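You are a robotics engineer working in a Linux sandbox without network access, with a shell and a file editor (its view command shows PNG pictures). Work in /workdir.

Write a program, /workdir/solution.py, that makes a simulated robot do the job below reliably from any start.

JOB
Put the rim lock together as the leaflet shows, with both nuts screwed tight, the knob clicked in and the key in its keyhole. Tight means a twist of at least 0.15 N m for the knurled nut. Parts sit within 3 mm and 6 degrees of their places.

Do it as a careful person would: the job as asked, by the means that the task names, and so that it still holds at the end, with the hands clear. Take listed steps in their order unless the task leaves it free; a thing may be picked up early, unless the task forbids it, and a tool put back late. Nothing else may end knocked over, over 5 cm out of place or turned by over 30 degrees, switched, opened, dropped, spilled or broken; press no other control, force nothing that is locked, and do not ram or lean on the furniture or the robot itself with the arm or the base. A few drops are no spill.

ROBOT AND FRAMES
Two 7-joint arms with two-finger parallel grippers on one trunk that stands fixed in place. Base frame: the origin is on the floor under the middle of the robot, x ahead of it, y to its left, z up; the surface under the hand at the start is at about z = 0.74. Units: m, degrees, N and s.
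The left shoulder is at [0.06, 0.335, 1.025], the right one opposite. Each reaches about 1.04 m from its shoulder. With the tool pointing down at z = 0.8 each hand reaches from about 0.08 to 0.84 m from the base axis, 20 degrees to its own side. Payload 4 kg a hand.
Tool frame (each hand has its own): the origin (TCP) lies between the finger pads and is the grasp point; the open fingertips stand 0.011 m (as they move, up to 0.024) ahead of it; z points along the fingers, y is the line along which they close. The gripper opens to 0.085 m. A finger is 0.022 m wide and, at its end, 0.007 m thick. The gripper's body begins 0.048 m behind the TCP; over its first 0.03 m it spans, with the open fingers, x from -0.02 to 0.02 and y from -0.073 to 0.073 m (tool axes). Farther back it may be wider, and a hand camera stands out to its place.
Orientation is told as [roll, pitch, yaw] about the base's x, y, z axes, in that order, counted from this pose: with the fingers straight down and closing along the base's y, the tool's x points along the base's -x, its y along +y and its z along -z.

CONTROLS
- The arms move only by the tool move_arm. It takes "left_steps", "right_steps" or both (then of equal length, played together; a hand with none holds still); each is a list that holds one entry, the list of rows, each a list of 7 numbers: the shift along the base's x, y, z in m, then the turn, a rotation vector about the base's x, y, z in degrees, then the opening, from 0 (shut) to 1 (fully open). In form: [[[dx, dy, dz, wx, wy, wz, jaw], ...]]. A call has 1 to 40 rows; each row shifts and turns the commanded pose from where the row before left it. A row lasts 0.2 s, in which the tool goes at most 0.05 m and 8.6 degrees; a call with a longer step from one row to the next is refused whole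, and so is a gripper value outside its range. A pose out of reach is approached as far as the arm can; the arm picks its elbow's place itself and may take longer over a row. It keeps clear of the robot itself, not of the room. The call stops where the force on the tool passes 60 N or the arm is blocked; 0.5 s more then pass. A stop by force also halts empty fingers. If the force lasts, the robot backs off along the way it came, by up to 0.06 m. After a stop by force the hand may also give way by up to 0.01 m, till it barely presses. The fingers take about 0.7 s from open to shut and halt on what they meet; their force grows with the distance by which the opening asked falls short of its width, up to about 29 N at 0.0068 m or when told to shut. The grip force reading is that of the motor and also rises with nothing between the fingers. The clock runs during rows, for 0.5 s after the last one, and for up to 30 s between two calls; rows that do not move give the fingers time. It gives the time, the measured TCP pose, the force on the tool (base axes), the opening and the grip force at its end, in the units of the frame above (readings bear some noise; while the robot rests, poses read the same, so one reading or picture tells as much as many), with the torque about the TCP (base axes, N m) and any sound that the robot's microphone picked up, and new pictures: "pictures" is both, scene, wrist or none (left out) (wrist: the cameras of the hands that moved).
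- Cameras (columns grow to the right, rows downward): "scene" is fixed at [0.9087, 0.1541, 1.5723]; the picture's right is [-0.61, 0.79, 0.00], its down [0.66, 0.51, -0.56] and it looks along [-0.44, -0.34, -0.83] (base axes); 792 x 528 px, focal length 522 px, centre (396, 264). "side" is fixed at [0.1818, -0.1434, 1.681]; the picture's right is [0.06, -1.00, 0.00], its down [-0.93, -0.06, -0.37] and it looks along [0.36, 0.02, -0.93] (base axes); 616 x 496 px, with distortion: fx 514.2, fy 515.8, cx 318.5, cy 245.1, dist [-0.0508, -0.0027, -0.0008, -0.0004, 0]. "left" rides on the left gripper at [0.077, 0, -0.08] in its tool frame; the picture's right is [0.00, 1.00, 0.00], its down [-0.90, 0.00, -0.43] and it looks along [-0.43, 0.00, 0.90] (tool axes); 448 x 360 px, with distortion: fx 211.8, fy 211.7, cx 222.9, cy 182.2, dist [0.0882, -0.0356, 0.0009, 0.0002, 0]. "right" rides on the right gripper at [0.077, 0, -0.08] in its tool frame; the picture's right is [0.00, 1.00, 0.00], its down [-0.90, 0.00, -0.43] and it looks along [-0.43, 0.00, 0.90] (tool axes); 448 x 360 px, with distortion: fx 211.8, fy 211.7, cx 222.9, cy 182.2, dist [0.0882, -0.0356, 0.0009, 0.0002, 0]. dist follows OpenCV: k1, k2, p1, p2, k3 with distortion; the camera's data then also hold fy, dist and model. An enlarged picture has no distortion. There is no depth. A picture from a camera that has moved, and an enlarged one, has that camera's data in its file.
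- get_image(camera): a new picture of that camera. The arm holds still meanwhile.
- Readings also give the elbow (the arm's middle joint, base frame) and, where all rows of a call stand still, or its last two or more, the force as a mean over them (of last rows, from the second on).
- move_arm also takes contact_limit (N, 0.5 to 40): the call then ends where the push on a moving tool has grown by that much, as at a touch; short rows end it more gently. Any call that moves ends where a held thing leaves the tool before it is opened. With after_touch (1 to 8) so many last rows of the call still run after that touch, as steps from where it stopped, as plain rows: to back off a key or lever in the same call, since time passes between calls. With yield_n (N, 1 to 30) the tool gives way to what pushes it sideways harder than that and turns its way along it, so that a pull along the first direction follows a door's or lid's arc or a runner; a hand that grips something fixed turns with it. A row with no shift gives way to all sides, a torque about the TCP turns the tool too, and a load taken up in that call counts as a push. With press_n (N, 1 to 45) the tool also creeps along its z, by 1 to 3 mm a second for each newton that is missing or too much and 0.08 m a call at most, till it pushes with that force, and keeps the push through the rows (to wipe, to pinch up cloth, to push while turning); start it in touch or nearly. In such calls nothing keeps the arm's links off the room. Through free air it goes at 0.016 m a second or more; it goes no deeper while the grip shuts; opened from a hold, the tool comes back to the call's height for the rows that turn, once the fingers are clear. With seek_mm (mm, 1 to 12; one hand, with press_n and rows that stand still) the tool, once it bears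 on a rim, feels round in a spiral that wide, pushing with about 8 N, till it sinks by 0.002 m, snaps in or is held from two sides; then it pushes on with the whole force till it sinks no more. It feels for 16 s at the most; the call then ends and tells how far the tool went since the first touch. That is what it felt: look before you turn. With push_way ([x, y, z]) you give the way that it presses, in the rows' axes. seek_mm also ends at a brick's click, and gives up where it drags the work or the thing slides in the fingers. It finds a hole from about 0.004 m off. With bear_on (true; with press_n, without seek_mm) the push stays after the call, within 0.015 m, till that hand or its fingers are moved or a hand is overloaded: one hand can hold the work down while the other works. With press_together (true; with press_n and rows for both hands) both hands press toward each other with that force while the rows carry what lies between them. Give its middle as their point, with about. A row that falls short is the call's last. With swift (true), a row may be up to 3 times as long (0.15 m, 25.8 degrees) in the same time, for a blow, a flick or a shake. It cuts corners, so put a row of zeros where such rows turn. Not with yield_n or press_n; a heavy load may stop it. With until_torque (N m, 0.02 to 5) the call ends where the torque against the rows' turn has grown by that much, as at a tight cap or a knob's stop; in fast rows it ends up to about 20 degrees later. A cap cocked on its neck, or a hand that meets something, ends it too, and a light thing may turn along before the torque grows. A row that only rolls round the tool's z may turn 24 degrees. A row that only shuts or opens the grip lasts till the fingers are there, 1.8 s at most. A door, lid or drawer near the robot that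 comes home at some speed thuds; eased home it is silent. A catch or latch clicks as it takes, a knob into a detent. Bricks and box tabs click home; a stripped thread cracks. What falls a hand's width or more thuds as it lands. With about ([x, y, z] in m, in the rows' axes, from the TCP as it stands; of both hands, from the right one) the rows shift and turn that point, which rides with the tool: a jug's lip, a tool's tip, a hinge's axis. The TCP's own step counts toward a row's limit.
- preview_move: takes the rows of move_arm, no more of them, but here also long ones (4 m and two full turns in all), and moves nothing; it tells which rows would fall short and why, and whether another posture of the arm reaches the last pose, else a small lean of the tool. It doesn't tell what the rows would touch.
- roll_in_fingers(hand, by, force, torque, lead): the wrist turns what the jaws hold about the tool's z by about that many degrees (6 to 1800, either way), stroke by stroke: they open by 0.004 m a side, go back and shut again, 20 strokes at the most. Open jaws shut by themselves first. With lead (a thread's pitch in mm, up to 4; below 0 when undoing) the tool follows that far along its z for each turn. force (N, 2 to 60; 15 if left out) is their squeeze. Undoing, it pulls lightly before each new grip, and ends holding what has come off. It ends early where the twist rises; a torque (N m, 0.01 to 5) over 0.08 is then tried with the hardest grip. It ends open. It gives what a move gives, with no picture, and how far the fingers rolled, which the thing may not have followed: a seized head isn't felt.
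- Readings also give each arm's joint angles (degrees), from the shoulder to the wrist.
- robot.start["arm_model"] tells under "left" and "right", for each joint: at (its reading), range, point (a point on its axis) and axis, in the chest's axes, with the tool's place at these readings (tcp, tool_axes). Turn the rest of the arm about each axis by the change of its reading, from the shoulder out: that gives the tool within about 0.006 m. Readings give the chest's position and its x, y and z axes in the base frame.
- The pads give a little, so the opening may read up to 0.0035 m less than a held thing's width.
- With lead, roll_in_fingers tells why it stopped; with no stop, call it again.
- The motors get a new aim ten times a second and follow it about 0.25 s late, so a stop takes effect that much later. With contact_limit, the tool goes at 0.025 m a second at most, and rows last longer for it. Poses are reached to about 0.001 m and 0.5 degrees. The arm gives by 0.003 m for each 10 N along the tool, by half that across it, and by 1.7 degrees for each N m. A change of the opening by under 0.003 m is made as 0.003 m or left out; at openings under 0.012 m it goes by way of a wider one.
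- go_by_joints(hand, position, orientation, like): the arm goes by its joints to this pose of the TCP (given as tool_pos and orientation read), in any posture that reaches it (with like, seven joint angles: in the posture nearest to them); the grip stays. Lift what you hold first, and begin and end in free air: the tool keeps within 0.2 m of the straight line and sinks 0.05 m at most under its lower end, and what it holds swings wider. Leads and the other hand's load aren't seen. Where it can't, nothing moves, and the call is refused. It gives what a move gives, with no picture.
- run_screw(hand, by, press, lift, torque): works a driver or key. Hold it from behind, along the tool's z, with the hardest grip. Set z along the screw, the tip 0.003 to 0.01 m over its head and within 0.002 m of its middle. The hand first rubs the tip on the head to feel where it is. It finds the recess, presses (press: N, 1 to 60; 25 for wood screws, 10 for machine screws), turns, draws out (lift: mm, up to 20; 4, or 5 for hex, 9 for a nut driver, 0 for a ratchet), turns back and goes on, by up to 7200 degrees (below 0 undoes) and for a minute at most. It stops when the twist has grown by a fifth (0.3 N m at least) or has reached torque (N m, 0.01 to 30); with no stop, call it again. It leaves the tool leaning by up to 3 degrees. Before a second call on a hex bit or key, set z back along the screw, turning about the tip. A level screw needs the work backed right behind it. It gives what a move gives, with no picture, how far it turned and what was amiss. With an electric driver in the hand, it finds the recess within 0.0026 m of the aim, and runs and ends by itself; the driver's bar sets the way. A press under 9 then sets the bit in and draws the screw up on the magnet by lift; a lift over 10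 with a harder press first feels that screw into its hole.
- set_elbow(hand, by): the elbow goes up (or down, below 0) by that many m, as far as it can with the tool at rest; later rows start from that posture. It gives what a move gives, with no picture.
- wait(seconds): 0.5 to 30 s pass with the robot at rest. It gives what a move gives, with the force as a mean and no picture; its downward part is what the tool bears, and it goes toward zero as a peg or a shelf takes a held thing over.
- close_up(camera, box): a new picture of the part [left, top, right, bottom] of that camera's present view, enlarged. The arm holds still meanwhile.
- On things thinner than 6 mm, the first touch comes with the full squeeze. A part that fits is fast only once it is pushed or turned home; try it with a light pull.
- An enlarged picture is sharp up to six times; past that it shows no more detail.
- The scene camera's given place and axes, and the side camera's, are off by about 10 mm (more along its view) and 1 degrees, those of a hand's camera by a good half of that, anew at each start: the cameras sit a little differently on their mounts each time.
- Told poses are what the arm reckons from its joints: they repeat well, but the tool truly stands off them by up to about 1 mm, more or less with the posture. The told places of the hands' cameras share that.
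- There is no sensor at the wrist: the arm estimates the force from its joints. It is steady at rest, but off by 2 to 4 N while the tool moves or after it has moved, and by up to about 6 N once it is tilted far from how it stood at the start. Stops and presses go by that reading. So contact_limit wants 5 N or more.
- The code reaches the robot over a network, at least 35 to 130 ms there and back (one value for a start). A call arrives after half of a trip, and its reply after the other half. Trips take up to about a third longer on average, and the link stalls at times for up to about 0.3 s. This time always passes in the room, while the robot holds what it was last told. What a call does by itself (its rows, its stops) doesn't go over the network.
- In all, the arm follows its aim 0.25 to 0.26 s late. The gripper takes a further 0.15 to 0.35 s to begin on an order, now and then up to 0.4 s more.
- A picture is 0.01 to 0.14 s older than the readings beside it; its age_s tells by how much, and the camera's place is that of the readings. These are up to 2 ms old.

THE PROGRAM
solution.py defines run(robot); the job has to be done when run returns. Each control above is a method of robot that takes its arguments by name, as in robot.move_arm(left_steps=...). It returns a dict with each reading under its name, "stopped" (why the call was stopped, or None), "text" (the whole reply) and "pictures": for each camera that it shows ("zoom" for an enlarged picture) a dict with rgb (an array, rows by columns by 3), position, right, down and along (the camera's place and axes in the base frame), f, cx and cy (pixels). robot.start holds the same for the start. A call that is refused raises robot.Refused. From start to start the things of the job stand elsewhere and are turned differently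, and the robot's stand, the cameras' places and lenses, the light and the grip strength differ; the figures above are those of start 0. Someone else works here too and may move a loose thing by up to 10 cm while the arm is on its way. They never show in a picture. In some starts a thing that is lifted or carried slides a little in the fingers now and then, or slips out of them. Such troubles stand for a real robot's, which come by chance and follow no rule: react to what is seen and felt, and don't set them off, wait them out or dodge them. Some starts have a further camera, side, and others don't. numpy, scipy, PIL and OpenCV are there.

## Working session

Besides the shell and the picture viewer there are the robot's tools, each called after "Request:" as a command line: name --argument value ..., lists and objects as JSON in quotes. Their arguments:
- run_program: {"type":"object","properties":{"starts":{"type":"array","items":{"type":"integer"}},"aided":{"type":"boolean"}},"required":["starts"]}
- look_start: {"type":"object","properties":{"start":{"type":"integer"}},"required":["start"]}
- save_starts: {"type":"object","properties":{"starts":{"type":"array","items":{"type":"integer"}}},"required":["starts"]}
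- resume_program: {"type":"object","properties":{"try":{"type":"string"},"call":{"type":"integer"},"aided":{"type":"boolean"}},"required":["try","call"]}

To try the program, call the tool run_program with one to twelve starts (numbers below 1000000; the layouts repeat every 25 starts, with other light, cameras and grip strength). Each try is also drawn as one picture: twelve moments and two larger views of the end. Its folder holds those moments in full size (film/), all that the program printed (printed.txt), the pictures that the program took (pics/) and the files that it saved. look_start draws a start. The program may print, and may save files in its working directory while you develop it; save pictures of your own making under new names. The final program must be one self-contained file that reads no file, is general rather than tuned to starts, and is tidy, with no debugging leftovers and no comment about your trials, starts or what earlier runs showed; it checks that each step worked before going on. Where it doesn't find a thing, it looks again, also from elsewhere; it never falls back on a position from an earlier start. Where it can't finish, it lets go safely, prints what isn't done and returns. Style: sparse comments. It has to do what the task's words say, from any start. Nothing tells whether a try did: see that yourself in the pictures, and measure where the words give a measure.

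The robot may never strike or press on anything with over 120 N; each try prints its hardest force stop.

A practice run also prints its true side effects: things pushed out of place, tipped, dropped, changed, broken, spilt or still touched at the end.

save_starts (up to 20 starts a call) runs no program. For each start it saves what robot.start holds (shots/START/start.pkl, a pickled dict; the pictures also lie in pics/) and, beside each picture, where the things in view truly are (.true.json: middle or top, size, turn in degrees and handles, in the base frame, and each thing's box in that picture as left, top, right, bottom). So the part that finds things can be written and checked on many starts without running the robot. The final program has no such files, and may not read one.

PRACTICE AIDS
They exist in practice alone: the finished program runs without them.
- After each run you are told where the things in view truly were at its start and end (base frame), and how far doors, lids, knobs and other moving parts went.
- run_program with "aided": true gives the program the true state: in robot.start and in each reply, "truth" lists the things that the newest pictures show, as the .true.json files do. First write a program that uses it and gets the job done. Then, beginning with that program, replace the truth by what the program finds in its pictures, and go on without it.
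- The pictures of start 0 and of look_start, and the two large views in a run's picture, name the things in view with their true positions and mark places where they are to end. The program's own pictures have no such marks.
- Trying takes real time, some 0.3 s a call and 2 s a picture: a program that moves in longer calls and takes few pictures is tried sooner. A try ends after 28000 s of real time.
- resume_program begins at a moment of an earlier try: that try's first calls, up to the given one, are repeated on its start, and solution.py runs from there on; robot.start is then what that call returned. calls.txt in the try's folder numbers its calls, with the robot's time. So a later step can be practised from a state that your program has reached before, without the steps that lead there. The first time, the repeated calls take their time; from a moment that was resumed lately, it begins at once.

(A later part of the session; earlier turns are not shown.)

```bash
cd /workdir; cat src/g_terrain.py src/h_parts.py src/j_plan.py
```

```text
# Keeping the hands off things.

class Terrain:
    """The height of everything on the bench, on a 1 mm grid; a margin widens the things by so many mm."""
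    ORIGIN, SHAPE = np.array([0, -0.9]), (1300, 1800)

    def __init__(self, bodies, bench):
        top = np.full(self.SHAPE, bench, np.float32)
        faces = []
        for model, T in bodies:
            for f in model.faces:
                f = apply(T, f)
                faces += zip(f[..., 2].max(1), np.rint((f[..., :2] - self.ORIGIN)[..., ::-1] / MM).astype(np.int32))
        for z, outline in sorted(faces, key=lambda f: f[0]):
            cv2.fillPoly(top, [outline], z)
        self.tops = {0: top}

    def height(self, points, margin=9):
        if margin not in self.tops:
            grow = cv2.dilate if margin > 0 else cv2.erode
            self.tops[margin] = grow(self.tops[0], np.ones((2 * abs(margin) + 1,) * 2))
        cells = np.clip(np.rint((points[..., :2] - self.ORIGIN) / MM), 0, np.array(self.SHAPE) - 1).astype(int)
        return self.tops[margin][cells[..., 0], cells[..., 1]]

    def gap(self, points, margin=9):
        return (points[:, 2] - self.height(points, margin)).min()

    def fall(self, points):
        """How far these points would fall to rest; less than zero if they are sunk in."""
        most = self.gap(points, -2)
        return most if most < 3 * MM else max(self.gap(points, 2), 0)

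    def rest(self, model, T):
        return pose(-UP * self.fall(apply(T, model.points[:800]))) @ T

    def airy(self, T, points, gap=10 * MM):
        return self.gap(apply(T, points)) > gap

    def fouls(self, poses, widths):
        """For many hand poses at once: whether something is where the fingertips shut."""
        x, side, out = np.array(list(itertools.product(range(-10, 11, 5), (-1, 1), (1, 3, 5, 7)))).T
        tips = np.dstack(np.broadcast_arrays(x, side * (widths[:, None] / 2 + out), tip(widths)[:, None])) * MM
        tips = np.einsum('gij,gpj->gpi', poses[:, :3, :3], tips) + poses[:, None, :3, 3]
        return (tips[..., 2] < self.height(tips, 0)).any(1)

    def crowding(self, T, width):
        """Zero for a hand with room around its fingers, infinite for one that touches something."""
        fingers, body = hand_points(round(width))
        if self.gap(apply(T, body), 5) > 3 * MM:
            fingers = apply(T, fingers)
            for margin, cost in ((9, 0), (5, 0.2), (2, 0.7), (0, 2)):
                if self.gap(fingers, margin) > 0.3 * MM:
                    return cost + 0.7 * (not self.airy(T, body))
        return np.inf


# The parts, and the ways to take hold of them.

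class Part:
    """goal: its place in the case. entry: the height above that at which it is lined up, in mm.

    sites: where to pinch it, as (point, width, line of closing or None for any across z, depths of the fingertips
    under the point, cost). rests: the ways it can lie, as its upward direction, the right way first.
    twins: turns that change nothing at the goal. alikes: other poses that look nearly the same.
    drop: the height at which it is let go. proud: how far above its goal it may stop and yet be in.
    """

    def __init__(self, name, shape, goal, entry, sites, rests, twins=(np.eye(4),), alikes=(), rolls=False,
                 lead_in=0, drop=0, proud=4.5, steepest=55, peg=False):
        self.name, self.shape, self.goal, self.entry, self.sites = name, shape, goal, entry * MM, sites
        self.rests, self.twins, self.alikes, self.rolls = unit(np.array(rests, float)), twins, alikes, rolls
        self.lead_in, self.drop, self.proud = lead_in * MM, drop * MM, proud * MM
        self.steepest, self.peg = steepest, peg
        self.T, self.holder, self.placed = None, None, False
        self.attempts, self.balks, self.tried, self.misses = 0, 0, [], []

    @property
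    def centre(self):
        return apply(self.T, self.shape.centre)

    @property
    def points(self):
        return apply(self.T, self.shape.points[:800])

    def lying(self, rest):
        """The pose at rest on a floor at the origin, rolled no more than it has to be."""
        if self.rolls:
            rest = turn(UP, np.degrees(np.arctan2(self.T[2, 1], self.T[2, 0]))) @ rest
        R = swing(unit(rest), UP)
        return pose(-R @ self.shape.centre * [1, 1, 0] - UP * (self.shape.points @ rest).min(), R)

    def grips(self, T, loosely=False):
        """The holds on the part when it lies at T: tool poses in its frame, widths and costs.

        With each comes the pose from which the fingers shut. Loose holds are off centre, or start askew and turn
        the part as they shut.
        """
        up = T[2, :3]
        upright = abs(up[2]) > 0.75
        floor = UP * np.sign(up[2]) if upright else up
        level = unit(np.cross(UP, up) + 1e-6 * Y)
        rolls = [a + b for a in (0, 180) for b in (0, 5, -5, 11, -11, 19, -19, 28, -28)]
        pitches = np.radians(np.arange(0, 360, 9))[:, None]
        liberties = [(0, 0), (9, 0), (-9, 0), (0, 20), (0, -20), (0, 40), (0, -40)] if loosely else [(0, 0)]
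        found = []
        for point, width, closing, depths, cost in self.sites:
            pivot = pose(np.array(point) * MM)
            variants = [(shift, pivot @ pose(R=turn(up, skew)) @ inv(pivot), abs(shift) / 9 + abs(skew) / 10)
                        for shift, skew in liberties if not (skew and upright and closing is None)]
            lines = [closing, -closing] if closing is not None else [
                turn(UP, a) @ level for a in (range(0, 360, 15) if upright else rolls)]
            for y in lines:
                first = X if y[2] else UP
                zs = first * np.cos(pitches) + np.cross(y, first) * np.sin(pitches)
                for z in zs[(np.maximum(zs @ up, zs @ floor) < -0.55) & (abs(y @ up) < 0.5)]:
                    x = np.cross(y, z)
                    slope, sideways = abs(x @ floor) + 1e-6, unit(np.cross(y, floor))
                    for k, depth in enumerate(depths):
                        # A slanted finger holds the part near its lower corner.
                        aside = max(0, 11 - 0.4 * depth / slope) if slope > 0.08 else 0
                        past = (depth - (11 - aside) * slope) / -(z @ floor)
                        origin = point + (past - tip(width)) * z + aside * np.sign(x @ floor) * x
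                        for shift, S, extra in variants:
                            grip = pose((origin + shift * sideways) * MM, np.array([x, y, z]).T)
                            found.append((grip, S @ grip, width, cost + 0.4 * k + extra))
        grips, approaches = (np.reshape([f[k] for f in found], (-1, 4, 4)) for k in (0, 1))
        widths, costs = (np.array([f[k] for f in found], float) for k in (2, 3))
        for tried in self.tried:
            costs += 1.2 * np.exp(-np.linalg.norm(grips[:, :3, :3] - tried[:3, :3], axis=(1, 2)) ** 2 / 0.5)
        return grips, approaches, widths, costs

    def pinch(self, grip, width):
        """The part's width between the pads, and how far inside their rim they touch it; in mm."""
        x, y, z = (apply(inv(grip), self.shape.points[:2500]) / MM).T
        inside = np.minimum(11 - np.abs(x), tip(width) - z)
        if inside.max() < 0 or z[np.abs(x) < 22].min() < -40:
            return 0, 0
        y, inside = y[inside > -0.7], inside[inside > -0.7]
        return 2 * np.abs(y).max(), min(inside[side > side.max() - 0.5].max() for side in (y, -y))


def kit():
    """The parts in the leaflet's order."""
    def spins(step):
        return [at(yaw=a) for a in range(0, 360, step)]

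    def lever(name, colour, side, z, entry):
        sites = [((x, 0, 2), 19.8, Y, (3, 1.4), c) for x, c in ((22, 0), (14, 0.5))]
        sites += [((13.5, 0, 2), 44.8, X, (1.4,), 2.2)] + [((x, 0, 2), 4, UP, (6, 0, -5), 1) for x in (7, 30, -3)]
        return Part(name, lever_shape(colour, side), at(*PINS[0], z), entry, sites, [UP, -UP], drop=1.5, proud=4)

    def nut(post):
        sites = [((0, 0, 8.5), 25.2, None, (5, 3, 1), 0), ((0, 0, 17), 25.2, None, (10,), 1.5),
                 ((0, 0, 2), 14, None, (2.2,), 1), ((0, 0, -6.9), 14, None, (6,), 1.5), ((0, 0, 6.4), 12.9, UP, (8,), 2)]
        return Part('knurled nut', nut_shape(), at(*post, 38), 11, sites, [UP, X, -UP], spins(30), rolls=True,
                    proud=8.2, steepest=2.5, peg=True)

    screws = [at(0, 0, PITCH * a / 360, a) for a in range(-360, 361, 45) if a]
    flip = pose(R=turn(X, 180))
    return [
        Part('latch spring', spring_shape(), at(-53.8, 27.1, FLOOR + 5) @ pose(R=turn(Y, 90)), 6,
             [((0, 0, z), 10, None, (2.8, 1.8), abs(z) / 4) for z in (0, -7, 7, -16, 16)]
             + [((0, 0, 0), 32.3, UP, (3.5, 1), 4)], [X, UP],
             [T @ F for T in spins(5) for F in (np.eye(4), flip)], screws, rolls=True, drop=4.4),
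        Part('latch bolt', latch_shape(), at(25.5, 27.1, FLOOR), 10,
             [((x, 0, 5.2), 7.6, Y, (3.7, 1.7, -0.5), abs(x - 8) / 15) for x in (8, -4, 18, -18, -36)]
             + [((42, 0, 9), 17.5, Y, (6, 2), 3), ((8, 0, 5.2), 10.4, UP, (3, 1), 0), ((44, 0, 7), 14, UP, (7,), 3)],
             [UP, Y, -Y, -UP], lead_in=6),
        Part('follower', follower_shape(), at(*HUB, FLOOR - 2.7, 0.7), 15,
             [((0, 0, 12), 17.8, None, (6,), 0), ((0, 0, 18.5), 17.8, None, (6.5, 5.5, 4.4), 1.2),
              ((0, 0, 5), 17.8, X, (3,), 1), ((0, 0, 10.15), 20.3, UP, (6, 2), 1.5)],
             [UP, (0.95, -0.32, 0), (-0.95, -0.32, 0), -UP], alikes=spins(90)[1:], peg=True),
        Part('dead bolt', dead_bolt_shape(), at(*PINS[0], FLOOR), 19,
             [((x, 0, 2.85), 19.6, Y, (1.7,), abs(x - 40) / 15) for x in (40, 30, 18, 0)]
             + [((64, 0, 8), 21.6, Y, (6, 2, -1.5), 1.5), ((64, 0, 7), 14, UP, (7, 2), 0)],
             [UP, Y, -Y, (0.12, 0, -1)]),
        lever('brass lever', BRASS, 1, FLOOR + 5.8, 13), lever('blued lever', BLUE, -1, FLOOR + 9.8, 9),
        Part('lock cover', Model(cover_solids()), at(0, 0, RIM), 13,
             [((*HUB, 8), 26, turn(UP, a) @ X, (4.8,), abs(a) / 40) for a in range(-75, 91, 15)], [UP], steepest=20),
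        nut(POSTS[0]), nut(POSTS[1]),
        Part('door knob', knob_shape(), at(*HUB, 20.6), 32.4,
             [((0, 0, 58.2), 44, None, (16, 11, 6), 0)] + [((0, 0, z), 10.7, None, (5, 3), 5) for z in (17, 11)],
             [(0.95, 0, 0.31), UP, -UP], spins(90), [at(yaw=a) for a in (-30, -15, 15, 30, 45)], rolls=True, proud=7,
             peg=True),
        Part('door key', key_shape(), at(*KEYHOLE, 12), 29,
             [((x, 0, 59.9), 4.3, Y, (9, 6, 1.5), abs(x) / 3) for x in (0, -6, 6)]
             + [((0, 0, z), 6, None, (2.8, 2), c) for z, c in ((29, 0), (12, 2))]
             + [((0, 0, 59.9), 25.3, X, (1.8,), 3)], [UP, Y, -Y], alikes=spins(90)[1:], steepest=30)]


# Choosing an arm and a grip.

HOVER, APART = 45 * MM, 130 * MM
Plan = collections.namedtuple('Plan', 'arm grip approach width opening target cost')


def cost_of(*plans):
    return sum(plan.cost if plan else np.inf for plan in plans)


def awkwardness(T):
    """The cost of a leaning tool."""
    return (np.degrees(np.arccos(np.minimum(-T[..., 2, 2], 1))) / 28) ** 2 + (T[..., 2, 1] / 0.17) ** 2


def room_to_pick(terrain, part, T, grip, approach, width):
    """The cost of a scant hold and of want of room for the open fingers; and how far to open them."""
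    span, bite = part.pinch(grip, width)
    if not 0.7 * width < span < width + 1.4 or bite < 1.3:
        return np.inf, 0
    least = max(width, part.pinch(approach, width)[0] - 1.4)
    return min((max(terrain.crowding(T @ approach @ pose(-UP * back), least + gap) for back in (0, 0.02))
                + cost + 10 / bite ** 2, least + gap) for gap, cost in ((9, 0), (6, 0.3), (3.5, 1)))


def plan_move(arms, terrain, part, T, targets, final, loosely=False):
    """The easiest way to take the part from T to one of the targets, or None. The terrain is without the part."""
    grips, approaches, widths, costs = part.grips(T, loosely)
    if not len(grips):
        return None
    picks = T @ approaches
    costs = np.where(terrain.fouls(T @ grips, widths) | terrain.fouls(picks, widths + 3), np.inf, costs)
    costs = np.array([np.maximum(arm.strain(picks), arm.strain(picks @ pose(-UP * HOVER))) + 0.3 * arm.parked
                      for arm in arms]) + costs + awkwardness(picks)
    ups = np.einsum('ti,gij->gtj', targets[:, 2, :3], grips[:, :3, :3])
    steepest = np.cos(np.radians(part.steepest if final else 56))
    g, t = np.nonzero((-ups[..., 2] > steepest) & (np.abs(ups[..., 1]) < (0.2 if final else 0.85))
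                      & np.isfinite(costs).any(0)[:, None])
    if not len(g):
        return None
    places = targets[t] @ grips[g]
    # The camera has to see past the part to its underside.
    sight = unit(places[:, :3, :3] @ arms[0].camera[:3, 3])[:, 2]
    total = costs[:, g] + awkwardness(places) + final * 40 * np.maximum(sight - 0.9, 0)
    total += [np.maximum(arm.strain(places), arm.strain(pose(UP * HOVER) @ places))
              + np.abs(arm.joints(picks)[g, 6] - arm.joints(places)[:, 6]) / 600 for arm in arms]
    room = functools.cache(lambda k: room_to_pick(terrain, part, T, grips[k], approaches[k], widths[k]))
    best = None
    for a, k in zip(*np.unravel_index(np.argsort(total, axis=None), total.shape)):
        if total[a, k] >= cost_of(best):
            break
        cost, opening = room(g[k])
        if total[a, k] + cost < cost_of(best):
            cost += total[a, k] + terrain.crowding(places[k], widths[g[k]] + 0.5)
            if cost < cost_of(best):
                best = Plan(arms[a], grips[g[k]], approaches[g[k]], widths[g[k]], opening, targets[t[k]], cost)
    return best


def unlike_holds(arm, terrain, part, poses):
    """The ways for this arm to take or leave the part in any of these poses, which differ only in heading."""
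    grips, _, widths, costs = part.grips(poses[0])
    if not len(grips):
        return []
    costs = np.where(terrain.fouls(poses[0] @ grips, widths), np.inf, costs)
    costs = costs + [awkwardness(T) + np.maximum(arm.strain(T), arm.strain(T @ pose(-UP * HOVER)))
                     for T in poses[:, None] @ grips]
    marks = np.concatenate([grips[:, :3, 3] / (2 * MM), grips[:, :3, 1] / 0.4, grips[:, :3, 2] / 0.3], 1)
    plans, left = [], costs.min(0)
    while len(left) and left.min() < 9:
        k = left.argmin()
        T = poses[costs[:, k].argmin()]
        cost, opening = room_to_pick(terrain, part, T, grips[k], grips[k], widths[k])
        if np.isfinite(cost):
            plans.append(Plan(arm, grips[k], grips[k], widths[k], opening, T, left[k] + cost))
            left[np.linalg.norm(marks - marks[k], axis=1) < 1] = np.inf
        left[k] = np.inf
    return plans


def outside(points, T, blocks):
    """How far the nearest of these points is from the blocks of a hand at T, in mm."""
    points, boxes = apply(inv(T), points)[..., None, :] / MM, np.reshape(blocks, (-1, 3, 2))
    return np.maximum(boxes[..., 0] - points, points - boxes[..., 1]).max(-1).min((-1, -2))


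def daylight(A, width_a, B, width_b):
    """The gap between two hands in mm; that between their bodies counts for less."""
    return min(outside(apply(B, points), A, sum(hand_blocks(width_a), [])) - spare
               for points, spare in zip(hand_points(round(width_b)), (0, 6)))


def pairings(firsts, seconds):
    """The pairs of holds in which the second's fingers keep off the first hand."""
    fingers = np.array([apply(plan.grip, skin(hand_blocks(plan.width)[0][::2], 12)) for plan in seconds])
    for first in firsts if seconds else []:
        pads, links, _ = hand_blocks(first.width)
        for k in np.flatnonzero(outside(fingers, first.grip, pads + links[:2]) > 2.5):
            yield first, seconds[k]


def meeting(terrain, part, first, second, spot):
    """A pose of the part above spot at which both hands reach it, each from its own side."""
    poses = np.tile(np.eye(4), (4000, 1, 1))
    poses[:, :3, :3] = Rotation.random(len(poses), random_state=0).as_matrix()
    poses[:, :3, 3] = spot + UP * np.linspace(0.07, 0.2, len(poses))[:, None] - poses[:, :3, :3] @ part.shape.centre
    costs, hands = 15 * (poses[:, 2, 3] - BENCH), []
    for plan, back in itertools.product((first, second), (0, APART)):
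        hands.append(poses @ plan.grip @ pose(-UP * back))
        costs += plan.arm.strain(hands[-1]) / 2 + np.where(hands[-1][:, 1, 2] * plan.arm.sign > 0.45, 0, np.inf)
    points = np.concatenate(hand_points(40))
    for k in np.argsort(costs)[:np.isfinite(costs).sum()]:
        if all(terrain.airy(T[k], points, 20 * MM) for T in hands):
            return poses[k]
    return None


def plan_hand_over(arms, terrain, part, targets, spot):
    """One hand takes the part and passes it to the other, which leaves it at one of the targets."""
    pairs = [pair for giver, taker in (arms, arms[::-1]) for pair in pairings(
        unlike_holds(giver, terrain, part, part.T[None]), unlike_holds(taker, terrain, part, targets))]
    best, samples = (None,), part.shape.points[:60]
    for first, second in sorted(pairs, key=lambda pair: cost_of(*pair))[:3000]:
        if cost_of(first, second) + 2.5 > cost_of(*best):
            break
        gap = daylight(first.grip, first.width, second.grip, second.width)
        if gap > 2.5:
            gap = min(gap, *(daylight(a.grip @ pose(-UP * back), a.width + 8, b.grip, b.width)
                             for a, b in ((first, second), (second, first)) for back in (0, 0.015, 0.04)))
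        if gap > 2.5:
            eye = (second.grip @ pose(-UP * HOVER) @ second.arm.camera)[:3, 3]
            hidden = 1 - in_sight([(hand_shape(round(first.width)), first.grip)], eye, samples).mean()
            first = first._replace(cost=first.cost + 2 + 6 / gap + 8 * hidden ** 2)
            if cost_of(first, second) < cost_of(*best):
                place = meeting(terrain, part, first, second, spot)
                best = best if place is None else (first._replace(target=place), second)
    return best
def plan_drag(arms, terrain, part):
    """An arm, a pose in which its shut fingers bear on the part, and a stroke towards more room; or None."""
    points = part.points
    sunk = min(terrain.gap(points, 0), 0) - 1.5 * MM
    strokes = [s for length in (0.02, 0.01) for s in ring(circle(0, 0, length, 16), 0)
               if all(terrain.gap(points + s * share, 0) > sunk for share in (0.25, 0.5, 0.75, 1))]
    if not strokes:
        return None
    stroke = min(strokes, key=lambda s: sum(np.mean(terrain.height(points + s, margin) > points[:, 2] + 2 * MM)
                                            for margin in (5, 9, 18, 45)) - np.linalg.norm(s))
    tops = points[points[:, 2] > points[:, 2].max() - 1.5 * MM]
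    top = tops[np.linalg.norm(tops - part.centre, axis=1).argmin()]
    spots = [(0, x, y) for x in (0, -7, 7) for y in (0, -4, 4)] + [(t, -9 * np.sign(t), 0) for t in (-30, -15, 15, 30)]
    poses = np.array([pose(top, turn(UP, yaw) @ DOWNWARD @ turn(Y, tilt)) @ at(-x, -y, -tip(0))
                      for yaw in range(0, 360, 15) for tilt, x, y in spots])
    costs = awkwardness(poses) + np.tile([np.hypot(x, y) / 5 for _, x, y in spots], 24)
    costs += [min(max(terrain.crowding(pose(stroke * share + UP * MM) @ T, 0) for share in (0, 0.5, 1)), 99) for T in poses]
    costs = costs + [np.maximum(arm.strain(poses), arm.strain(pose(UP * HOVER + stroke) @ poses)) for arm in arms]
    a, k = np.unravel_index(costs.argmin(), costs.shape)
    return (arms[a], poses[k], stroke) if costs[a, k] < 99 else None
```

```bash
cd /workdir; cat src/i_bench.py src/e_find.py
```

```text
# Looking at the bench.

LOWEST = 48 * MM
FLOORS = BENCH + np.array([0, 8, 15, 22, 30, 38]) * MM


class Bench:
    """What is known of the bench, and the arms that look at it."""

    def __init__(self, robot):
        self.arms = [Arm(robot, 'left'), Arm(robot, 'right')]
        self.parts = kit()
        self.spring, self.latch, self.follower, *_, self.cover = self.parts[:7]
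        self.nuts, (self.knob, self.key) = self.parts[7:9], self.parts[9:]
        self.case, self.case_shape, self.closed_shape = None, case_shape(), case_shape(closed=True)
        self.fixtures, self.blinds = [], []
        self.terrain = Terrain([], 0.93)

    def bodies(self, *but):
        return self.fixtures + [(p.shape, p.T) for p in self.parts if p not in but and p.T is not None]

    def loose(self, *but):
        return [p for p in self.parts if p not in but and p.T is not None and not p.placed]

    def near(self, part, T):
        """The things that might hide some of the part in this pose."""
        centre, reach = apply(T, part.shape.centre), part.shape.radius + 0.07
        return [(model, P) for model, P in self.bodies(part)
                if np.linalg.norm(apply(P, model.centre) - centre) < model.radius + reach]

    def map(self, *but):
        self.terrain = Terrain(self.bodies(*but) + self.blinds, BENCH)

    def park(self, arm):
        if not arm.parked:
            self.swing(arm, arm.home)

    def travel(self, arm, T, load=np.zeros((0, 3))):
        self.park(self.arms[arm is self.arms[0]])
        return self.swing(arm, T, load)

    def swing(self, arm, T, load=np.zeros((0, 3))):
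        """Up, across and down, no higher than it takes to clear everything; a load goes nearly straight."""
        points = np.concatenate([*hand_points(round(arm.width)), load])[::3]
        for level in np.arange(min(arm.aim[2, 3], T[2, 3]), 1.15, 0.008):
            a, b = (arm.raised(P, level - P[2, 3]) if level > P[2, 3] else P for P in (arm.aim, T))
            legs = arm.legs(a, b) if len(load) else [b]
            if all(self.terrain.airy(P, points, 12 * MM) and apply(P, points)[:, 2].min() > BENCH + LOWEST
                   for ends in zip([a, *legs], legs) for P in arm.between(*ends)):
                break
        stopped = a is not arm.aim and arm.move(a)
        return stopped or next(filter(None, map(arm.swing_to, legs)), None) or (b is not T and arm.move(T))

    def go_to_see(self, options, gap=15 * MM):
        """Takes the cheapest of these (cost, arm, pose) that has room."""
        for _, arm, T in sorted(options, key=lambda o: o[0]):
            if self.terrain.airy(T, np.concatenate(hand_points(round(arm.width))), gap):
                self.travel(arm, T)
                return arm
        raise Trouble('there is no room to look')

    def overlook(self, target, height, half, zoom):
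        """A view from above of the square around target."""
        options = []
        for arm in self.arms:
            poses, costs, lines = arm.vantages(target, height, (0, 10, 20, 30, 40))
            costs += np.degrees(np.arccos(np.minimum(-lines[:, 2], 1))) / 10
            options += [(cost, arm, T) for cost, T in zip(costs, poses)]
        return self.go_to_see(options).photo(target + ring(circle(0, 0, half), 0), zoom)

    def find_case(self):
        for x, y in (0.62, -0.04), (0.6, 0.2), (0.6, -0.28), (0.42, 0.1), (0.42, -0.15), (0.76, 0):
            target = np.array([x, y, BENCH])
            view = self.overlook(target, 0.42, 0.22, 2.5)
            matches = Chart([view], around(target, 0.25), 2 * MM).matches(
                self.case_shape, np.eye(3), BENCH + np.array([-0.012, 0, 0.012]), 3, count=220)
            T, score = likeliest(fit(self.case_shape, T @ at(yaw=yaw), [view], (3, 3, 5, 1, 1, 1.5))
                                 for _, T in matches for yaw in (0, 180))
            LOG('case',round(score,2),T[:3,3],heading(T))  # dev
            if score > 0.48:
                return T
        raise Trouble('the lock case was not found')

    def sightings(self, arm):
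        """The case's corners as this hand's camera sees them in unlike postures."""
        model, seen, turns = self.case_shape, [], []
        for distance, aside in ((0.34, 20), (0.21, -12), (0.34, -20), (0.21, 12), (0.3, 0)) * 2:
            poses, costs, _ = arm.vantages(apply(self.case, model.centre), distance, (0, 15, 30, 42), aside)
            if turns:
                costs -= 2 * np.min([(R.inv() * Rotation.from_matrix(poses[:, :3, :3])).magnitude()
                                     + 2 * np.linalg.norm(poses[:, :3, 2] - R.as_matrix()[:, 2], axis=1)
                                     for R in turns], 0)
            self.go_to_see([(cost, arm, T) for cost, T in zip(costs, poses)])
            turns.append(Rotation.from_matrix(arm.T[:3, :3]))
            view = arm.photo(around(apply(self.case, model.corners), 8 * MM), 2.6)
            (_, T), = Chart([view], around(self.case[:3, 3], 0.125), MM).matches(
                model, np.eye(3), self.case[2, 3] + np.arange(-12, 13, 4) * MM, 1,
                heading(self.case) + np.arange(-2, 3), 220)
            T, score = fit(model, T, [view], (1.5, 1.5, 3, 0.8, 0.8, 0.7), rounds=4, most=500)
            LOG(' cal',arm.side,round(score,2),T[:3,3]*1e3,round(heading(T),2),round(lean(T),2))  # dev
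            if score > 0.45:
                seen.append((arm, view.tool, apply(inv(view.T) @ T, model.corners)))
            if len(seen) == 5:
                return seen
        raise Trouble('the lock case could not be seen well enough')

    def calibrate(self):
        """Finds where the cameras truly sit on the hands, and with that where the case is."""
        seen = [s for arm in self.arms for s in self.sightings(arm)]

        def misfit(x):
            case, mounts = self.case @ twist(x[:6]), dict(zip(self.arms, x[6:].reshape(2, 6)))
            errors = [(case[2, 3] - BENCH) / (0.5 * MM), case[2, :2] / 0.001]
            errors += [m / [0.004, 0.004, 0.01, 0.01, 0.01, 0.01] for m in mounts.values()]
            for arm, tool, points in seen:
                error = apply(inv(tool @ arm.camera @ twist(mounts[arm])) @ case, self.case_shape.corners) - points
                error -= 0.6 * unit(points) * (error * unit(points)).sum(1, keepdims=True)
                errors.append(error.ravel() / (0.6 * MM))
            return np.hstack(errors)

        best = least_squares(misfit, np.zeros(18), loss='soft_l1', x_scale=1e-3)
        self.case = self.case @ twist(best.x[:6])
        for arm, mount in zip(self.arms, best.x[6:].reshape(2, 6)):
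            arm.camera = arm.camera @ twist(mount)
        LOG(' mounts',best.x[6:]*np.tile(np.repeat([1e3,57.3],3),2),best.fun[15:].reshape(10,-1).std(1),'case',self.case[:3,3]*1e3,heading(self.case),lean(self.case))  # dev

    def spot(self, u, v):
        return apply(self.case, np.array([u, v, 0]) * MM)

    def find_leaflet(self, views):
        model = leaflet_shape()
        for u in 0, -120, 120:
            views = views + [self.overlook(self.spot(u, 170), 0.37, 0.2, 3)]
            chart = Chart(views, np.array([self.spot(-380, 100), self.spot(380, 320)]), 3 * MM)
            (_, T), = chart.matches(model, np.eye(3), [BENCH + 3 * MM], 1, heading(self.case) + np.arange(-14, 15), 300)
            T, score = fit(model, T, views, (3, 3, 0.5, 0.3, 0.3, 0.7))
            LOG('leaflet',round(score,2),apply(inv(self.case),T[:3,3])*1e3,heading(inv(self.case)@T))  # dev
            if score > 0.33:
                return [(leaflet_room(), pose([*T[:2, 3], BENCH], turn(UP, heading(T))))]
        return [(leaflet_room(), self.case @ at(u, 125)) for u in (-100, 100)]

    def sweep(self, wider=0):
        return [self.overlook(self.spot(u * (1 + wider / 12), v * (1 + wider / 12)), 0.37, 0.165, 4)
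                for u, v in ((190, -150), (190, 60), (0, -150), (-190, -150), (-190, 60), (0, 60))]

    def get_bearings(self):
        for arm in self.arms:
            arm.swing_to(arm.home)
        self.case = self.find_case()
        self.terrain = Terrain([(Model([box(WOOD, -700, 700, -420, 500, 0, 85)], 50), self.case)]
                               + [(leaflet_room(), self.case @ at(u, 115)) for u in (-100, 100, 500)], BENCH)
        self.calibrate()
        views = self.sweep()
        self.blinds = self.find_leaflet([views[1], *views[4:]]) + [(surroundings(), self.case)]
        self.fixtures = [(self.case_shape, self.case)]
        for model, u in (lever_board_shape(), -175), (key_board_shape(), 165.3):
            T, score = fit(model, self.case @ at(u), views, (1.5, 1.5, 0.2, 0.1, 0.1, 0.5))
            LOG('board',round(score,2),untwist(inv(self.case)@T)*np.repeat([1e3,57.3],3))  # dev
            self.fixtures.append((model, T))
        levers, keys = (T for _, T in self.fixtures[1:])
        holders = {'brass lever': levers @ at(-28, -38, 17), 'blued lever': levers @ at(-28, 0, 17),
                   'door key': keys @ at(25.7, 26, 7.6) @ pose(R=turn(Y, 4))}
        for part in self.parts:
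            part.T = part.holder = holders.get(part.name)
        self.survey(views)

    def survey(self, views, region=None, wanted=None):
        """Checks the loose parts against these views, and searches them for those that are not where they were."""
        if region is None:
            region = np.array([self.spot(u, v) for u in (-340, 360) for v in (-290, 240)])
        for part in self.loose():
            showing = [v for v in views if v.inside(v.project(part.points)[0]).mean() > 0.9]
            if showing:
                T, score = fit(part.shape, part.T, showing, (1.5, 1.5, 0.7, 1, 1, 2), self.near(part, part.T))
                LOG(' check',part.name,round(score,2),(apply(T,part.shape.centre)-part.centre)*1e3)  # dev
                part.T = T if score > 0.33 else None
        for part in sorted(self.parts, key=lambda p: -p.shape.radius - 0.01 * (p in self.nuts)):
            if part.T is None:
                self.map()
                chart = Chart(views, region, 1.25 * MM, self.bodies(), self.blinds)
                T, score = self.search(part, chart, 4, 0.48)
                LOG(' found',part.name,round(score,2),*([apply(inv(self.case)@T,part.shape.centre)*1e3,'up',T[2,:3]] if score else []))  # dev
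                part.T = T if score > (0.22 if part is wanted else 0.36) else None
        for v in views:DUMP('survey',v,self)  # dev
        self.map()

    def judge(self, part, T, views, spread=(1.5, 1.5, 1.5, 3, 3, 4), **options):
        """Fits the part; the score is less where it would hang in the air, be sunk in, or have the wrong colour."""
        model = part.shape
        others = self.near(part, T)
        T, score = fit(model, T, views, spread, others, **options)
        centre, points = apply(T, model.centre), apply(T, model.points[:200])
        raised = points[:80] + UP * 3.5 * MM
        sunk = 1 - np.mean(in_sight(others, centre + 2 * UP, raised) & (raised[:, 2] > BENCH))
        score *= all(np.linalg.norm(centre - p.centre) > 8 * MM for p in self.loose(part))
        score *= 0.8 ** (self.terrain.fall(points) > 5 * MM) * max(1 - 1.5 * sunk, 0.4)
        return T, score * hue(model, T, views)

    def search(self, part, chart, most, enough):
        """The pose, at or near one of its rests, in which the part best explains the chart's edges."""
        def judge(T):
            T, score = self.judge(part, T, chart.views, most=160)
            centre = apply(T, part.shape.centre)
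            return T, score * 0.7 ** sum(np.linalg.norm(centre - miss) < 8 * MM for miss in part.misses)

        best = np.eye(4), -1
        for floors in FLOORS[:3], FLOORS[3:]:
            for k, rest in enumerate(part.rests):
                fits = [judge(T) for _, T in chart.matches(part.shape, swing(rest, UP), floors, most)]
                first, _ = likeliest(fits)
                T, score = likeliest(fits + [judge(first @ A) for A in part.alikes])
                if 0.15 < score < enough:
                    tipped = [self.terrain.rest(part.shape, L) for L in leaning(part.shape, T)]
                    T, score = likeliest([(T, score), *map(judge, tipped)])
                LOG('      ',round((floors[0]-BENCH)*1e3),k,np.round([f[1] for f in fits],2),round(score,2))  # dev
                best = likeliest([best, (T, score * (0.87 if k or floors[0] > BENCH else 1))])
                if best[1] > enough:
                    return best
        return best

    def ransack(self, part, chart):
        """Searches for the part in every attitude."""
        matches = [chart.matches(part.shape, swing(up, UP), FLOORS, 1, count=80)[0] for up in attitudes(part.shape)]
        matches.sort(key=lambda match: -match[0])
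        fits = [self.judge(part, T, chart.views, (2, 2, 3, 7, 7, 5), rounds=4, most=160) for _, T in matches[:24]]
        LOG('       ransack',len(matches),np.round([f[1] for f in fits],2))  # dev
        return likeliest(fits)

    def outlooks(self, arm, model, T, others, distance, tilts, views):
        """Options for go_to_see: cheap where little of the model is hidden, and unlike these views."""
        centre, samples = apply(T, model.centre), apply(T, model.points[:40]) + UP * MM
        poses, costs, lines = arm.vantages(centre, distance, tilts)
        for line in np.unique(lines.round(6), axis=0):
            hidden = 1 - in_sight(others, centre - distance * line, samples).mean()
            alike = sum(max(0.8 - np.linalg.norm(line - unit(centre - view.eye)), 0) for view in views)
            costs[np.abs(lines - line).max(1) < 1e-5] += 4 * hidden + 5 * alike
        return [(cost + 0.4 * arm.parked, arm, P) for cost, P in zip(costs, poses)]

    def close_looks(self, part, margin, earlier=()):
        """Two near views of the part from unlike directions."""
        views, arms = [], self.arms
        for _ in range(2):
            arm = self.go_to_see([option for arm in arms for option in self.outlooks(
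                arm, part.shape, part.T, self.near(part, part.T), 0.16 + part.shape.radius, (0, 15, 28, 40),
                [*earlier, *views])])
            views.append(arm.photo(around(part.points, margin), 3))
            arms = [arm]
        return views

    def identify(self, part, views, thorough):
        """The pose of the part in these near views, and how well they bear it out."""
        def better(best, rivals):
            rival = likeliest(rivals, best)
            return rival if rival[1] > best[1] + 0.03 else best

        def refit(T, spread=(1, 1, 1, 4, 4, 4)):
            return self.judge(part, T, views, spread, rounds=4)

        model, region, others = part.shape, around(part.points, 0.025), self.near(part, part.T)
        best = better(refit(part.T, (2, 2, 2, 5, 5, 5)), [refit(T, (2, 2, 2, 5, 5, 5)) for T in leaning(model, part.T)])
        if best[1] < 0.55 or best[0][2, :3] @ part.rests[0] < 0.9 and not part.rolls:
            found, _ = self.search(part, Chart(views, region, 0.8 * MM, others, self.blinds), 2, 0.65)
            best = better(best, [refit(found)])
        best = better(best, [refit(best[0] @ A) for A in part.alikes])
        if thorough and best[1] < 0.55:
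            found, _ = self.ransack(part, Chart(views, region, 1.25 * MM, others, self.blinds))
            best = better(best, [refit(found @ A) for A in (np.eye(4), *part.alikes)])
        if abs(self.terrain.fall(apply(best[0], model.points[:800]))) < 6 * MM:
            settled = refit(self.terrain.rest(model, best[0]), (1, 1, 0.3, 1.5, 1.5, 1.5))
            best = settled if settled[1] > best[1] - 0.06 else best
        return best

    def inspect(self, part):
        """Measures how the part lies, with more views if in doubt; false if it is not about where it was."""
        views = []
        for again in False, True:
            self.map()
            guess = part.centre
            views += self.close_looks(part, 12 * MM * (1 + again), views)
            self.map(part)
            part.T, score = self.identify(part, views, again)
            LOG(' inspect',part.name,round(score,2),apply(inv(self.case),part.centre)*1e3,'moved',(part.centre-guess)*1e3,'up',part.T[2,:3],'fall %.1f'%(self.terrain.fall(part.points)*1e3))  # dev
            for v in views[-2:]:DUMP('inspect '+part.name,v,self,guess=guess)  # dev
            if score < 0.17 or score > 0.48 and np.linalg.norm(part.centre - guess) < 12 * MM:
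                break
        return score > 0.4

    def locate(self, part):
        """Looks where the part was last, then around there, then everywhere."""
        last = None if part.T is None else part.centre * [1, 1, 0] + UP * BENCH
        for attempt in range(5):
            if part.T is not None:
                guess = part.centre
                if self.inspect(part):
                    return self.map()
                part.misses.append(guess)
            part.T = None
            if attempt in (0, 2) and last is not None:
                shifts = np.array([[1], [-1]]) * (0.07 * X if attempt else 0.04 * Y)
                self.survey([self.overlook(last + shift, 0.36, 0.17, 4) for shift in shifts], around(last, 0.18), part)
            elif attempt < 4:
                self.survey(self.sweep(attempt), wanted=part)
        raise Trouble(f'the {part.name} was not found')


# Finding things: outlines as seen from above are slid over the edges of several views.

BINS, LEVEL = 8, 4 * MM


def bin_of(direction):
    return np.arctan2(direction[:, 1], direction[:, 0]) / np.pi * BINS % BINS


@functools.lru_cache(12)
def edges_of(view):
    """Rays through the edge pixels, the bench-plane direction of each edge, and its weight."""
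    xx, xy, yy = view.J.transpose(2, 0, 1)
    normal = 0.5 * np.arctan2(2 * xy, xx - yy)
    nx, ny = np.cos(normal), np.sin(normal)
    strength = across(view.J, nx, ny)
    u, v = np.meshgrid(*map(np.arange, view.size))
    ridge = (strength >= sample(strength, u + nx, v + ny)) & (strength > sample(strength, u - nx, v - ny))
    ridge &= (strength > 2 * view.grain) & view.inside(np.dstack([u, v]), 3)
    uv = np.c_[u[ridge], v[ridge]]
    rays, beside = (r / -r[:, 2:] for r in (view.rays(uv), view.rays(uv + np.c_[-ny[ridge], nx[ridge]])))
    return uv, rays, beside - rays, 1 / (1 + (4 * view.grain / strength[ridge]) ** 2)


def fresh_edges(view, known, blinds):
    """The edges that the known things do not account for, and that the blinds do not cover."""
    edges = edges_of(view)
    mask = np.zeros(view.size[::-1], np.uint8)
    for model, T in known:
        points = apply(T, model.points[model.outline(apply(inv(T), view.eye))])
        points = points[view.inside(view.project(points)[0])]
        u, v = np.rint(view.project(points[in_sight(known, view.eye, points)])[0]).astype(int).T
        mask[v, u] = 1
    reach = int(1.1 * MM * view.f / (view.eye[2] - BENCH) + 0.5)
    mask = cv2.dilate(mask, cv2.getStructuringElement(cv2.MORPH_ELLIPSE, (2 * reach + 1,) * 2))
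    keep = (mask[edges[0][:, 1], edges[0][:, 0]] == 0) & np.isinf(cast(blinds, view.eye, edges[1])[0])
    return [e[keep] for e in edges[1:]]


@functools.cache
def template(model, rest, count):
    R = np.reshape(rest, (3, 3))
    eye = model.centre + 2 * R[2]
    k = model.outline(eye)
    k = k[np.abs(model.tangent[k] @ R[2]) < 0.9][:3 * count]
    k = k[in_sight([(model, np.eye(4))], eye, model.points[k])][:count]
    return (model.points[k] - model.centre) @ R.T, model.tangent[k] @ R.T


@functools.cache
def attitudes(model):
    """Upward directions that between them come near every way in which the model may be propped."""
    ups = unit(np.random.default_rng(0).standard_normal((3000, 3)))
    ups = ups[np.ptp(model.corners @ ups.T, axis=0) < 0.082]
    marks, chosen = ups * np.maximum(model.hi - model.centre, 0.02), []
    while len(ups):
        chosen.append(ups[0])
        keep = np.linalg.norm(marks - marks[0], axis=1) > 7.5 * MM
        ups, marks = ups[keep], marks[keep]
    return chosen


class Chart:
    def __init__(self, views, corners, cell, known=(), blinds=()):
        self.views, self.lo, self.cell = views, corners.min(0)[:2], cell
        self.edges = [fresh_edges(view, known, blinds) for view in views]
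        self.shape = tuple(np.ceil((corners.max(0)[:2] - self.lo) / cell).astype(int))
        self.pad = int(0.11 / cell) + 40
        self.levels = {}
        self.grid = self.lo + np.moveaxis(np.indices(self.shape), 0, -1) * cell
        self.ground = Terrain(known, BENCH).height(self.grid) if known else np.full(self.shape, np.inf)

    def level(self, n):
        """Per edge direction, how much more evidence each cell holds than its surroundings."""
        if n not in self.levels:
            total, cover = np.zeros((BINS, *self.shape), np.float32), np.zeros(self.shape, np.float32)
            grid = np.dstack([self.grid, np.full(self.shape, n * LEVEL)])
            for view, (rays, direction, weight) in zip(self.views, self.edges):
                cells = np.rint((view.eye[:2] + rays[:, :2] * (view.eye[2] - n * LEVEL) - self.lo) / self.cell)
                ok = ((cells >= 0) & (cells < self.shape)).all(1)
                (i, j), b, weight = cells[ok].astype(int).T, bin_of(direction[ok]), weight[ok]
                field = np.zeros_like(total)
                for near in (np.floor(b), np.floor(b) + 1):
                    np.maximum.at(field, (near.astype(int) % BINS, i, j), weight * np.minimum(2 - 2 * abs(b - near), 1))
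                field = np.array([np.maximum(f, 0.6 * cv2.dilate(f, np.ones((3, 3)))) for f in field])
                total += field - cv2.blur(field.mean(0), (11, 11))
                cover += view.inside(view.project(grid)[0])
            field = (100 * total / np.maximum(cover, 1)).astype(np.int16)
            self.levels[n] = np.pad(field, ((0, 0), (self.pad,) * 2, (self.pad,) * 2))
        return self.levels[n]

    def matches(self, model, R, floors, most, yaws=None, count=110):
        """The best places for a model that rests turned by R on a floor at one of these heights."""
        points, tangents = template(model, tuple(R.ravel()), count)
        if yaws is None:
            yaws = np.linspace(0, 360, int(np.clip(3 * model.radius / self.cell, 24, 120)), endpoint=False)
        depth = -((model.points - model.centre) @ R[2]).min()
        best, which = np.full(self.shape, -30000, np.int16), np.zeros(self.shape, int)
        options = list(itertools.product(floors, yaws))
        starts = {floor: np.where(self.ground < floor - 4 * MM, -10000, 0).astype(np.int16) for floor in floors}
        for index, (floor, yaw) in enumerate(options):
            spun = turn(UP, yaw)
            cells = np.rint((points @ spun.T)[:, :2] / self.cell).astype(int) + self.pad
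            bins = np.rint(bin_of(tangents @ spun.T)).astype(int) % BINS
            score = starts[floor].copy()
            for (i, j), b, n in zip(cells, bins, np.rint((floor + depth + points[:, 2]) / LEVEL)):
                score += self.level(n)[b, i:i + self.shape[0], j:j + self.shape[1]]
            which[score > best] = index
            best = np.maximum(best, score)
        peaks = np.argwhere(best == ndimage.maximum_filter(best, max(3, int(0.012 / self.cell))))
        found = []
        for cell in peaks[np.argsort(-best[tuple(peaks.T)])[:most]]:
            floor, yaw = options[which[tuple(cell)]]
            T = pose([*self.lo + cell * self.cell, floor + depth], turn(UP, yaw) @ R) @ pose(-model.centre)
            found.append((best[tuple(cell)] / 100 / len(points), T))
        return found
```

```bash
cd /workdir; cat tmp/ed.py; echo ----; cat tmp/st.py; echo ----; cat tmp/mc2.py; echo ----; cat tmp/t2.py; echo ---; cat show.py; ls runs | tail -20
```

```text
def sub(f,a,b):
    f='/workdir/src/'+f;s=open(f).read(); assert s.count(a)==1,(f,s.count(a),a); open(f,'w').write(s.replace(a,b))
def between(f,a,b,new):
    f='/workdir/src/'+f;s=open(f).read(); assert s.count(a)==1,(f,s.count(a),a); i=s.index(a); j=s.index(b,i) if b else len(s); open(f,'w').write(s[:i]+new+s[j:])
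----
from dev import *
def state(f):
    d=pickle.load(open(f,'rb'))
    class R:start=d['start']
    job=Job(R);job.case=d['case']
    job.fixtures=list(zip([job.case_shape,lever_board_shape(),key_board_shape()],d['fix']))
    job.blinds=[(leaflet_room(),T) for T in d['blinds'][:-1]]+[(surroundings(),job.case)]
    for p,(T,pl) in zip(job.parts,d['parts']):p.T,p.placed=T,pl
    job.key.holder=d['fix'][2]@at(25.7, 26, 7.6) @ pose(R=turn(Y, 4))
    for a,x in zip(job.arms,d['arms']):a.camera,a.T,a.aim,a.jaw,a.width=x
    job.map();return job
----
from tmp.mc import *
# every part in every rest, earlier parts placed
def one(seed,i,k):
    r=np.random.default_rng(seed*100+i);b=scatter(seed);out=[]
    for p in b.parts[:i]:p.T=b.case@p.goal;p.placed=True
    p=b.parts[i];b.map(p)
    while 1:
        u,v=r.uniform(-230,230),r.uniform(-200,110)
        p.T=pose(R=turn(UP,r.uniform(0,360)));p.T=pose(b.spot(u,v),turn(UP,r.uniform(0,360)))@p.lying(p.rests[k])
        if b.terrain.gap(p.points,2)>-2e-4:break
    b.locate=lambda p:0
    def transfer(p,plan,second=None,final=False):
        for q in filter(None,(plan,second)):
            out.append('%s%s:%s %.1f w%.0f+%.0f t%d/%d s%d %s>%s'%('' if final else '=' if second else '~',p.name[-5:],q.arm.side[0],q.cost,q.width,q.opening-q.width,180-lean(p.T@q.approach),180-lean(q.target@q.grip),angle(inv(q.grip)@q.approach),(1e3*apply(q.grip,UP*tip(q.width)*MM)).round().astype(int),q.target[2,:3].round(1)+0));p.T=q.target
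        if second:out.append('h%.0f gap%.1f'%((plan.target[2,3]-BENCH)*1e3,daylight(plan.grip,plan.width,second.grip,second.width)))
    b.transfer=transfer
    for n in range(6):
        try:plan=b.plan_or_prepare(p)
        except Trouble as e:out.append('FAIL %s %s'%(e,apply(inv(b.case),p.centre)*1e3));plan=0;break
        if plan:transfer(p,plan,final=True);break
    if plan is None:out.append('FAIL loop')
    return out
if __name__=='__main__':
  seed=int(sys.argv[1])
  for i in map(int,sys.argv[2:]):
    for k in range(len(K:=kit()[i].rests)):
        if i==10 and k==0:continue
        t=time.time();o=one(seed,i,k);print(seed,i,K[k].round(1)+0,' | '.join(o),'%.0fs'%(time.time()-t),flush=True)
----
from tmp.st import *
import time,os
def redo(run,n,start=None):
    V=[load(f'runs/{run}/v{k:03d}.pkl') for k in (n,n+1)]
    job=state(sorted(glob.glob(f'runs/{run}/s[0-9]*.pkl'))[0]);name=V[0].tag.split(' ',1)[1]
    for p,T in zip(job.parts,V[0].d['poses']):p.T=T
    part=next(p for p in job.parts if p.name==name);job.map(part);t=time.process_time()
    T,s=job.identify(part,V);c=apply(T,part.shape.centre)
    tr=min([x for x in V[0].d['truth'] or [] if x['name']==name],key=lambda x:np.linalg.norm(c-x['centre']),default=None)
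    print('##',run,n,name,round(s,2),apply(inv(job.case),c)*1e3,T[2,:3],tr and ((c-tr['centre'])*1e3,round(lean(T)),tr['tilt']),'%.0fs'%(time.process_time()-t),flush=True)
    return V,part,T
if __name__=='__main__':
    for n in sys.argv[2:]:redo(sys.argv[1],int(n))
---
from dev import *
# show.py run n n n ... : overlays
K=kit();CS=case_shape()
def overlay(f,W=640,H=500):
    v=load(f);d=v.d;B=[]
    C=d.get('local');C=d.get('case') if C is None else C
    if C is not None:B.append((CS,C))
    for p,T in zip(K,d.get('poses',[])):
        if T is not None:B.append((p.shape,T))
    if 'held' in d:B.append((K[d['held'][0]].shape,v.tool@d['held'][1]))
    k=min(W/v.size[0],H/v.size[1])
    im=draw(v,B,v.hiding,k) if '-n' not in sys.argv else cv2.resize(v.rgb,None,fx=k,fy=k,interpolation=cv2.INTER_CUBIC)
    o=np.zeros((H,W,3),'u1');o[:im.shape[0],:im.shape[1]]=im[:H,:W];cv2.putText(o,f[-8:-4]+' '+v.tag,(4,16),0,.55,(0,255,0),2);return o
if __name__=='__main__':
    a=[x for x in sys.argv[1:] if x!='-n']
    r=glob.glob(f'runs/{a[0]}')[0];n=len(a)-1;c=1 if n==1 else 2 if n<=4 else 3;W=1400//c if n>1 else 1100
    I=[overlay(f'{r}/v{int(i):03d}.pkl',W,int(W*.78)) for i in a[1:]]
    I+=[0*I[0]]*(-len(I)%c)
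    save('a',np.vstack([np.hstack(I[i:i+c]) for i in range(0,len(I),c)]))
014_start0
014_start3
014_start6
014_start8
015_start0
016_start0
017_start0
018_start1
018_start10
018_start11
018_start3
018_start4
018_start5
018_start6
018_start9
019_start6
020_start4
020_start5
020_start6
020_start9
```

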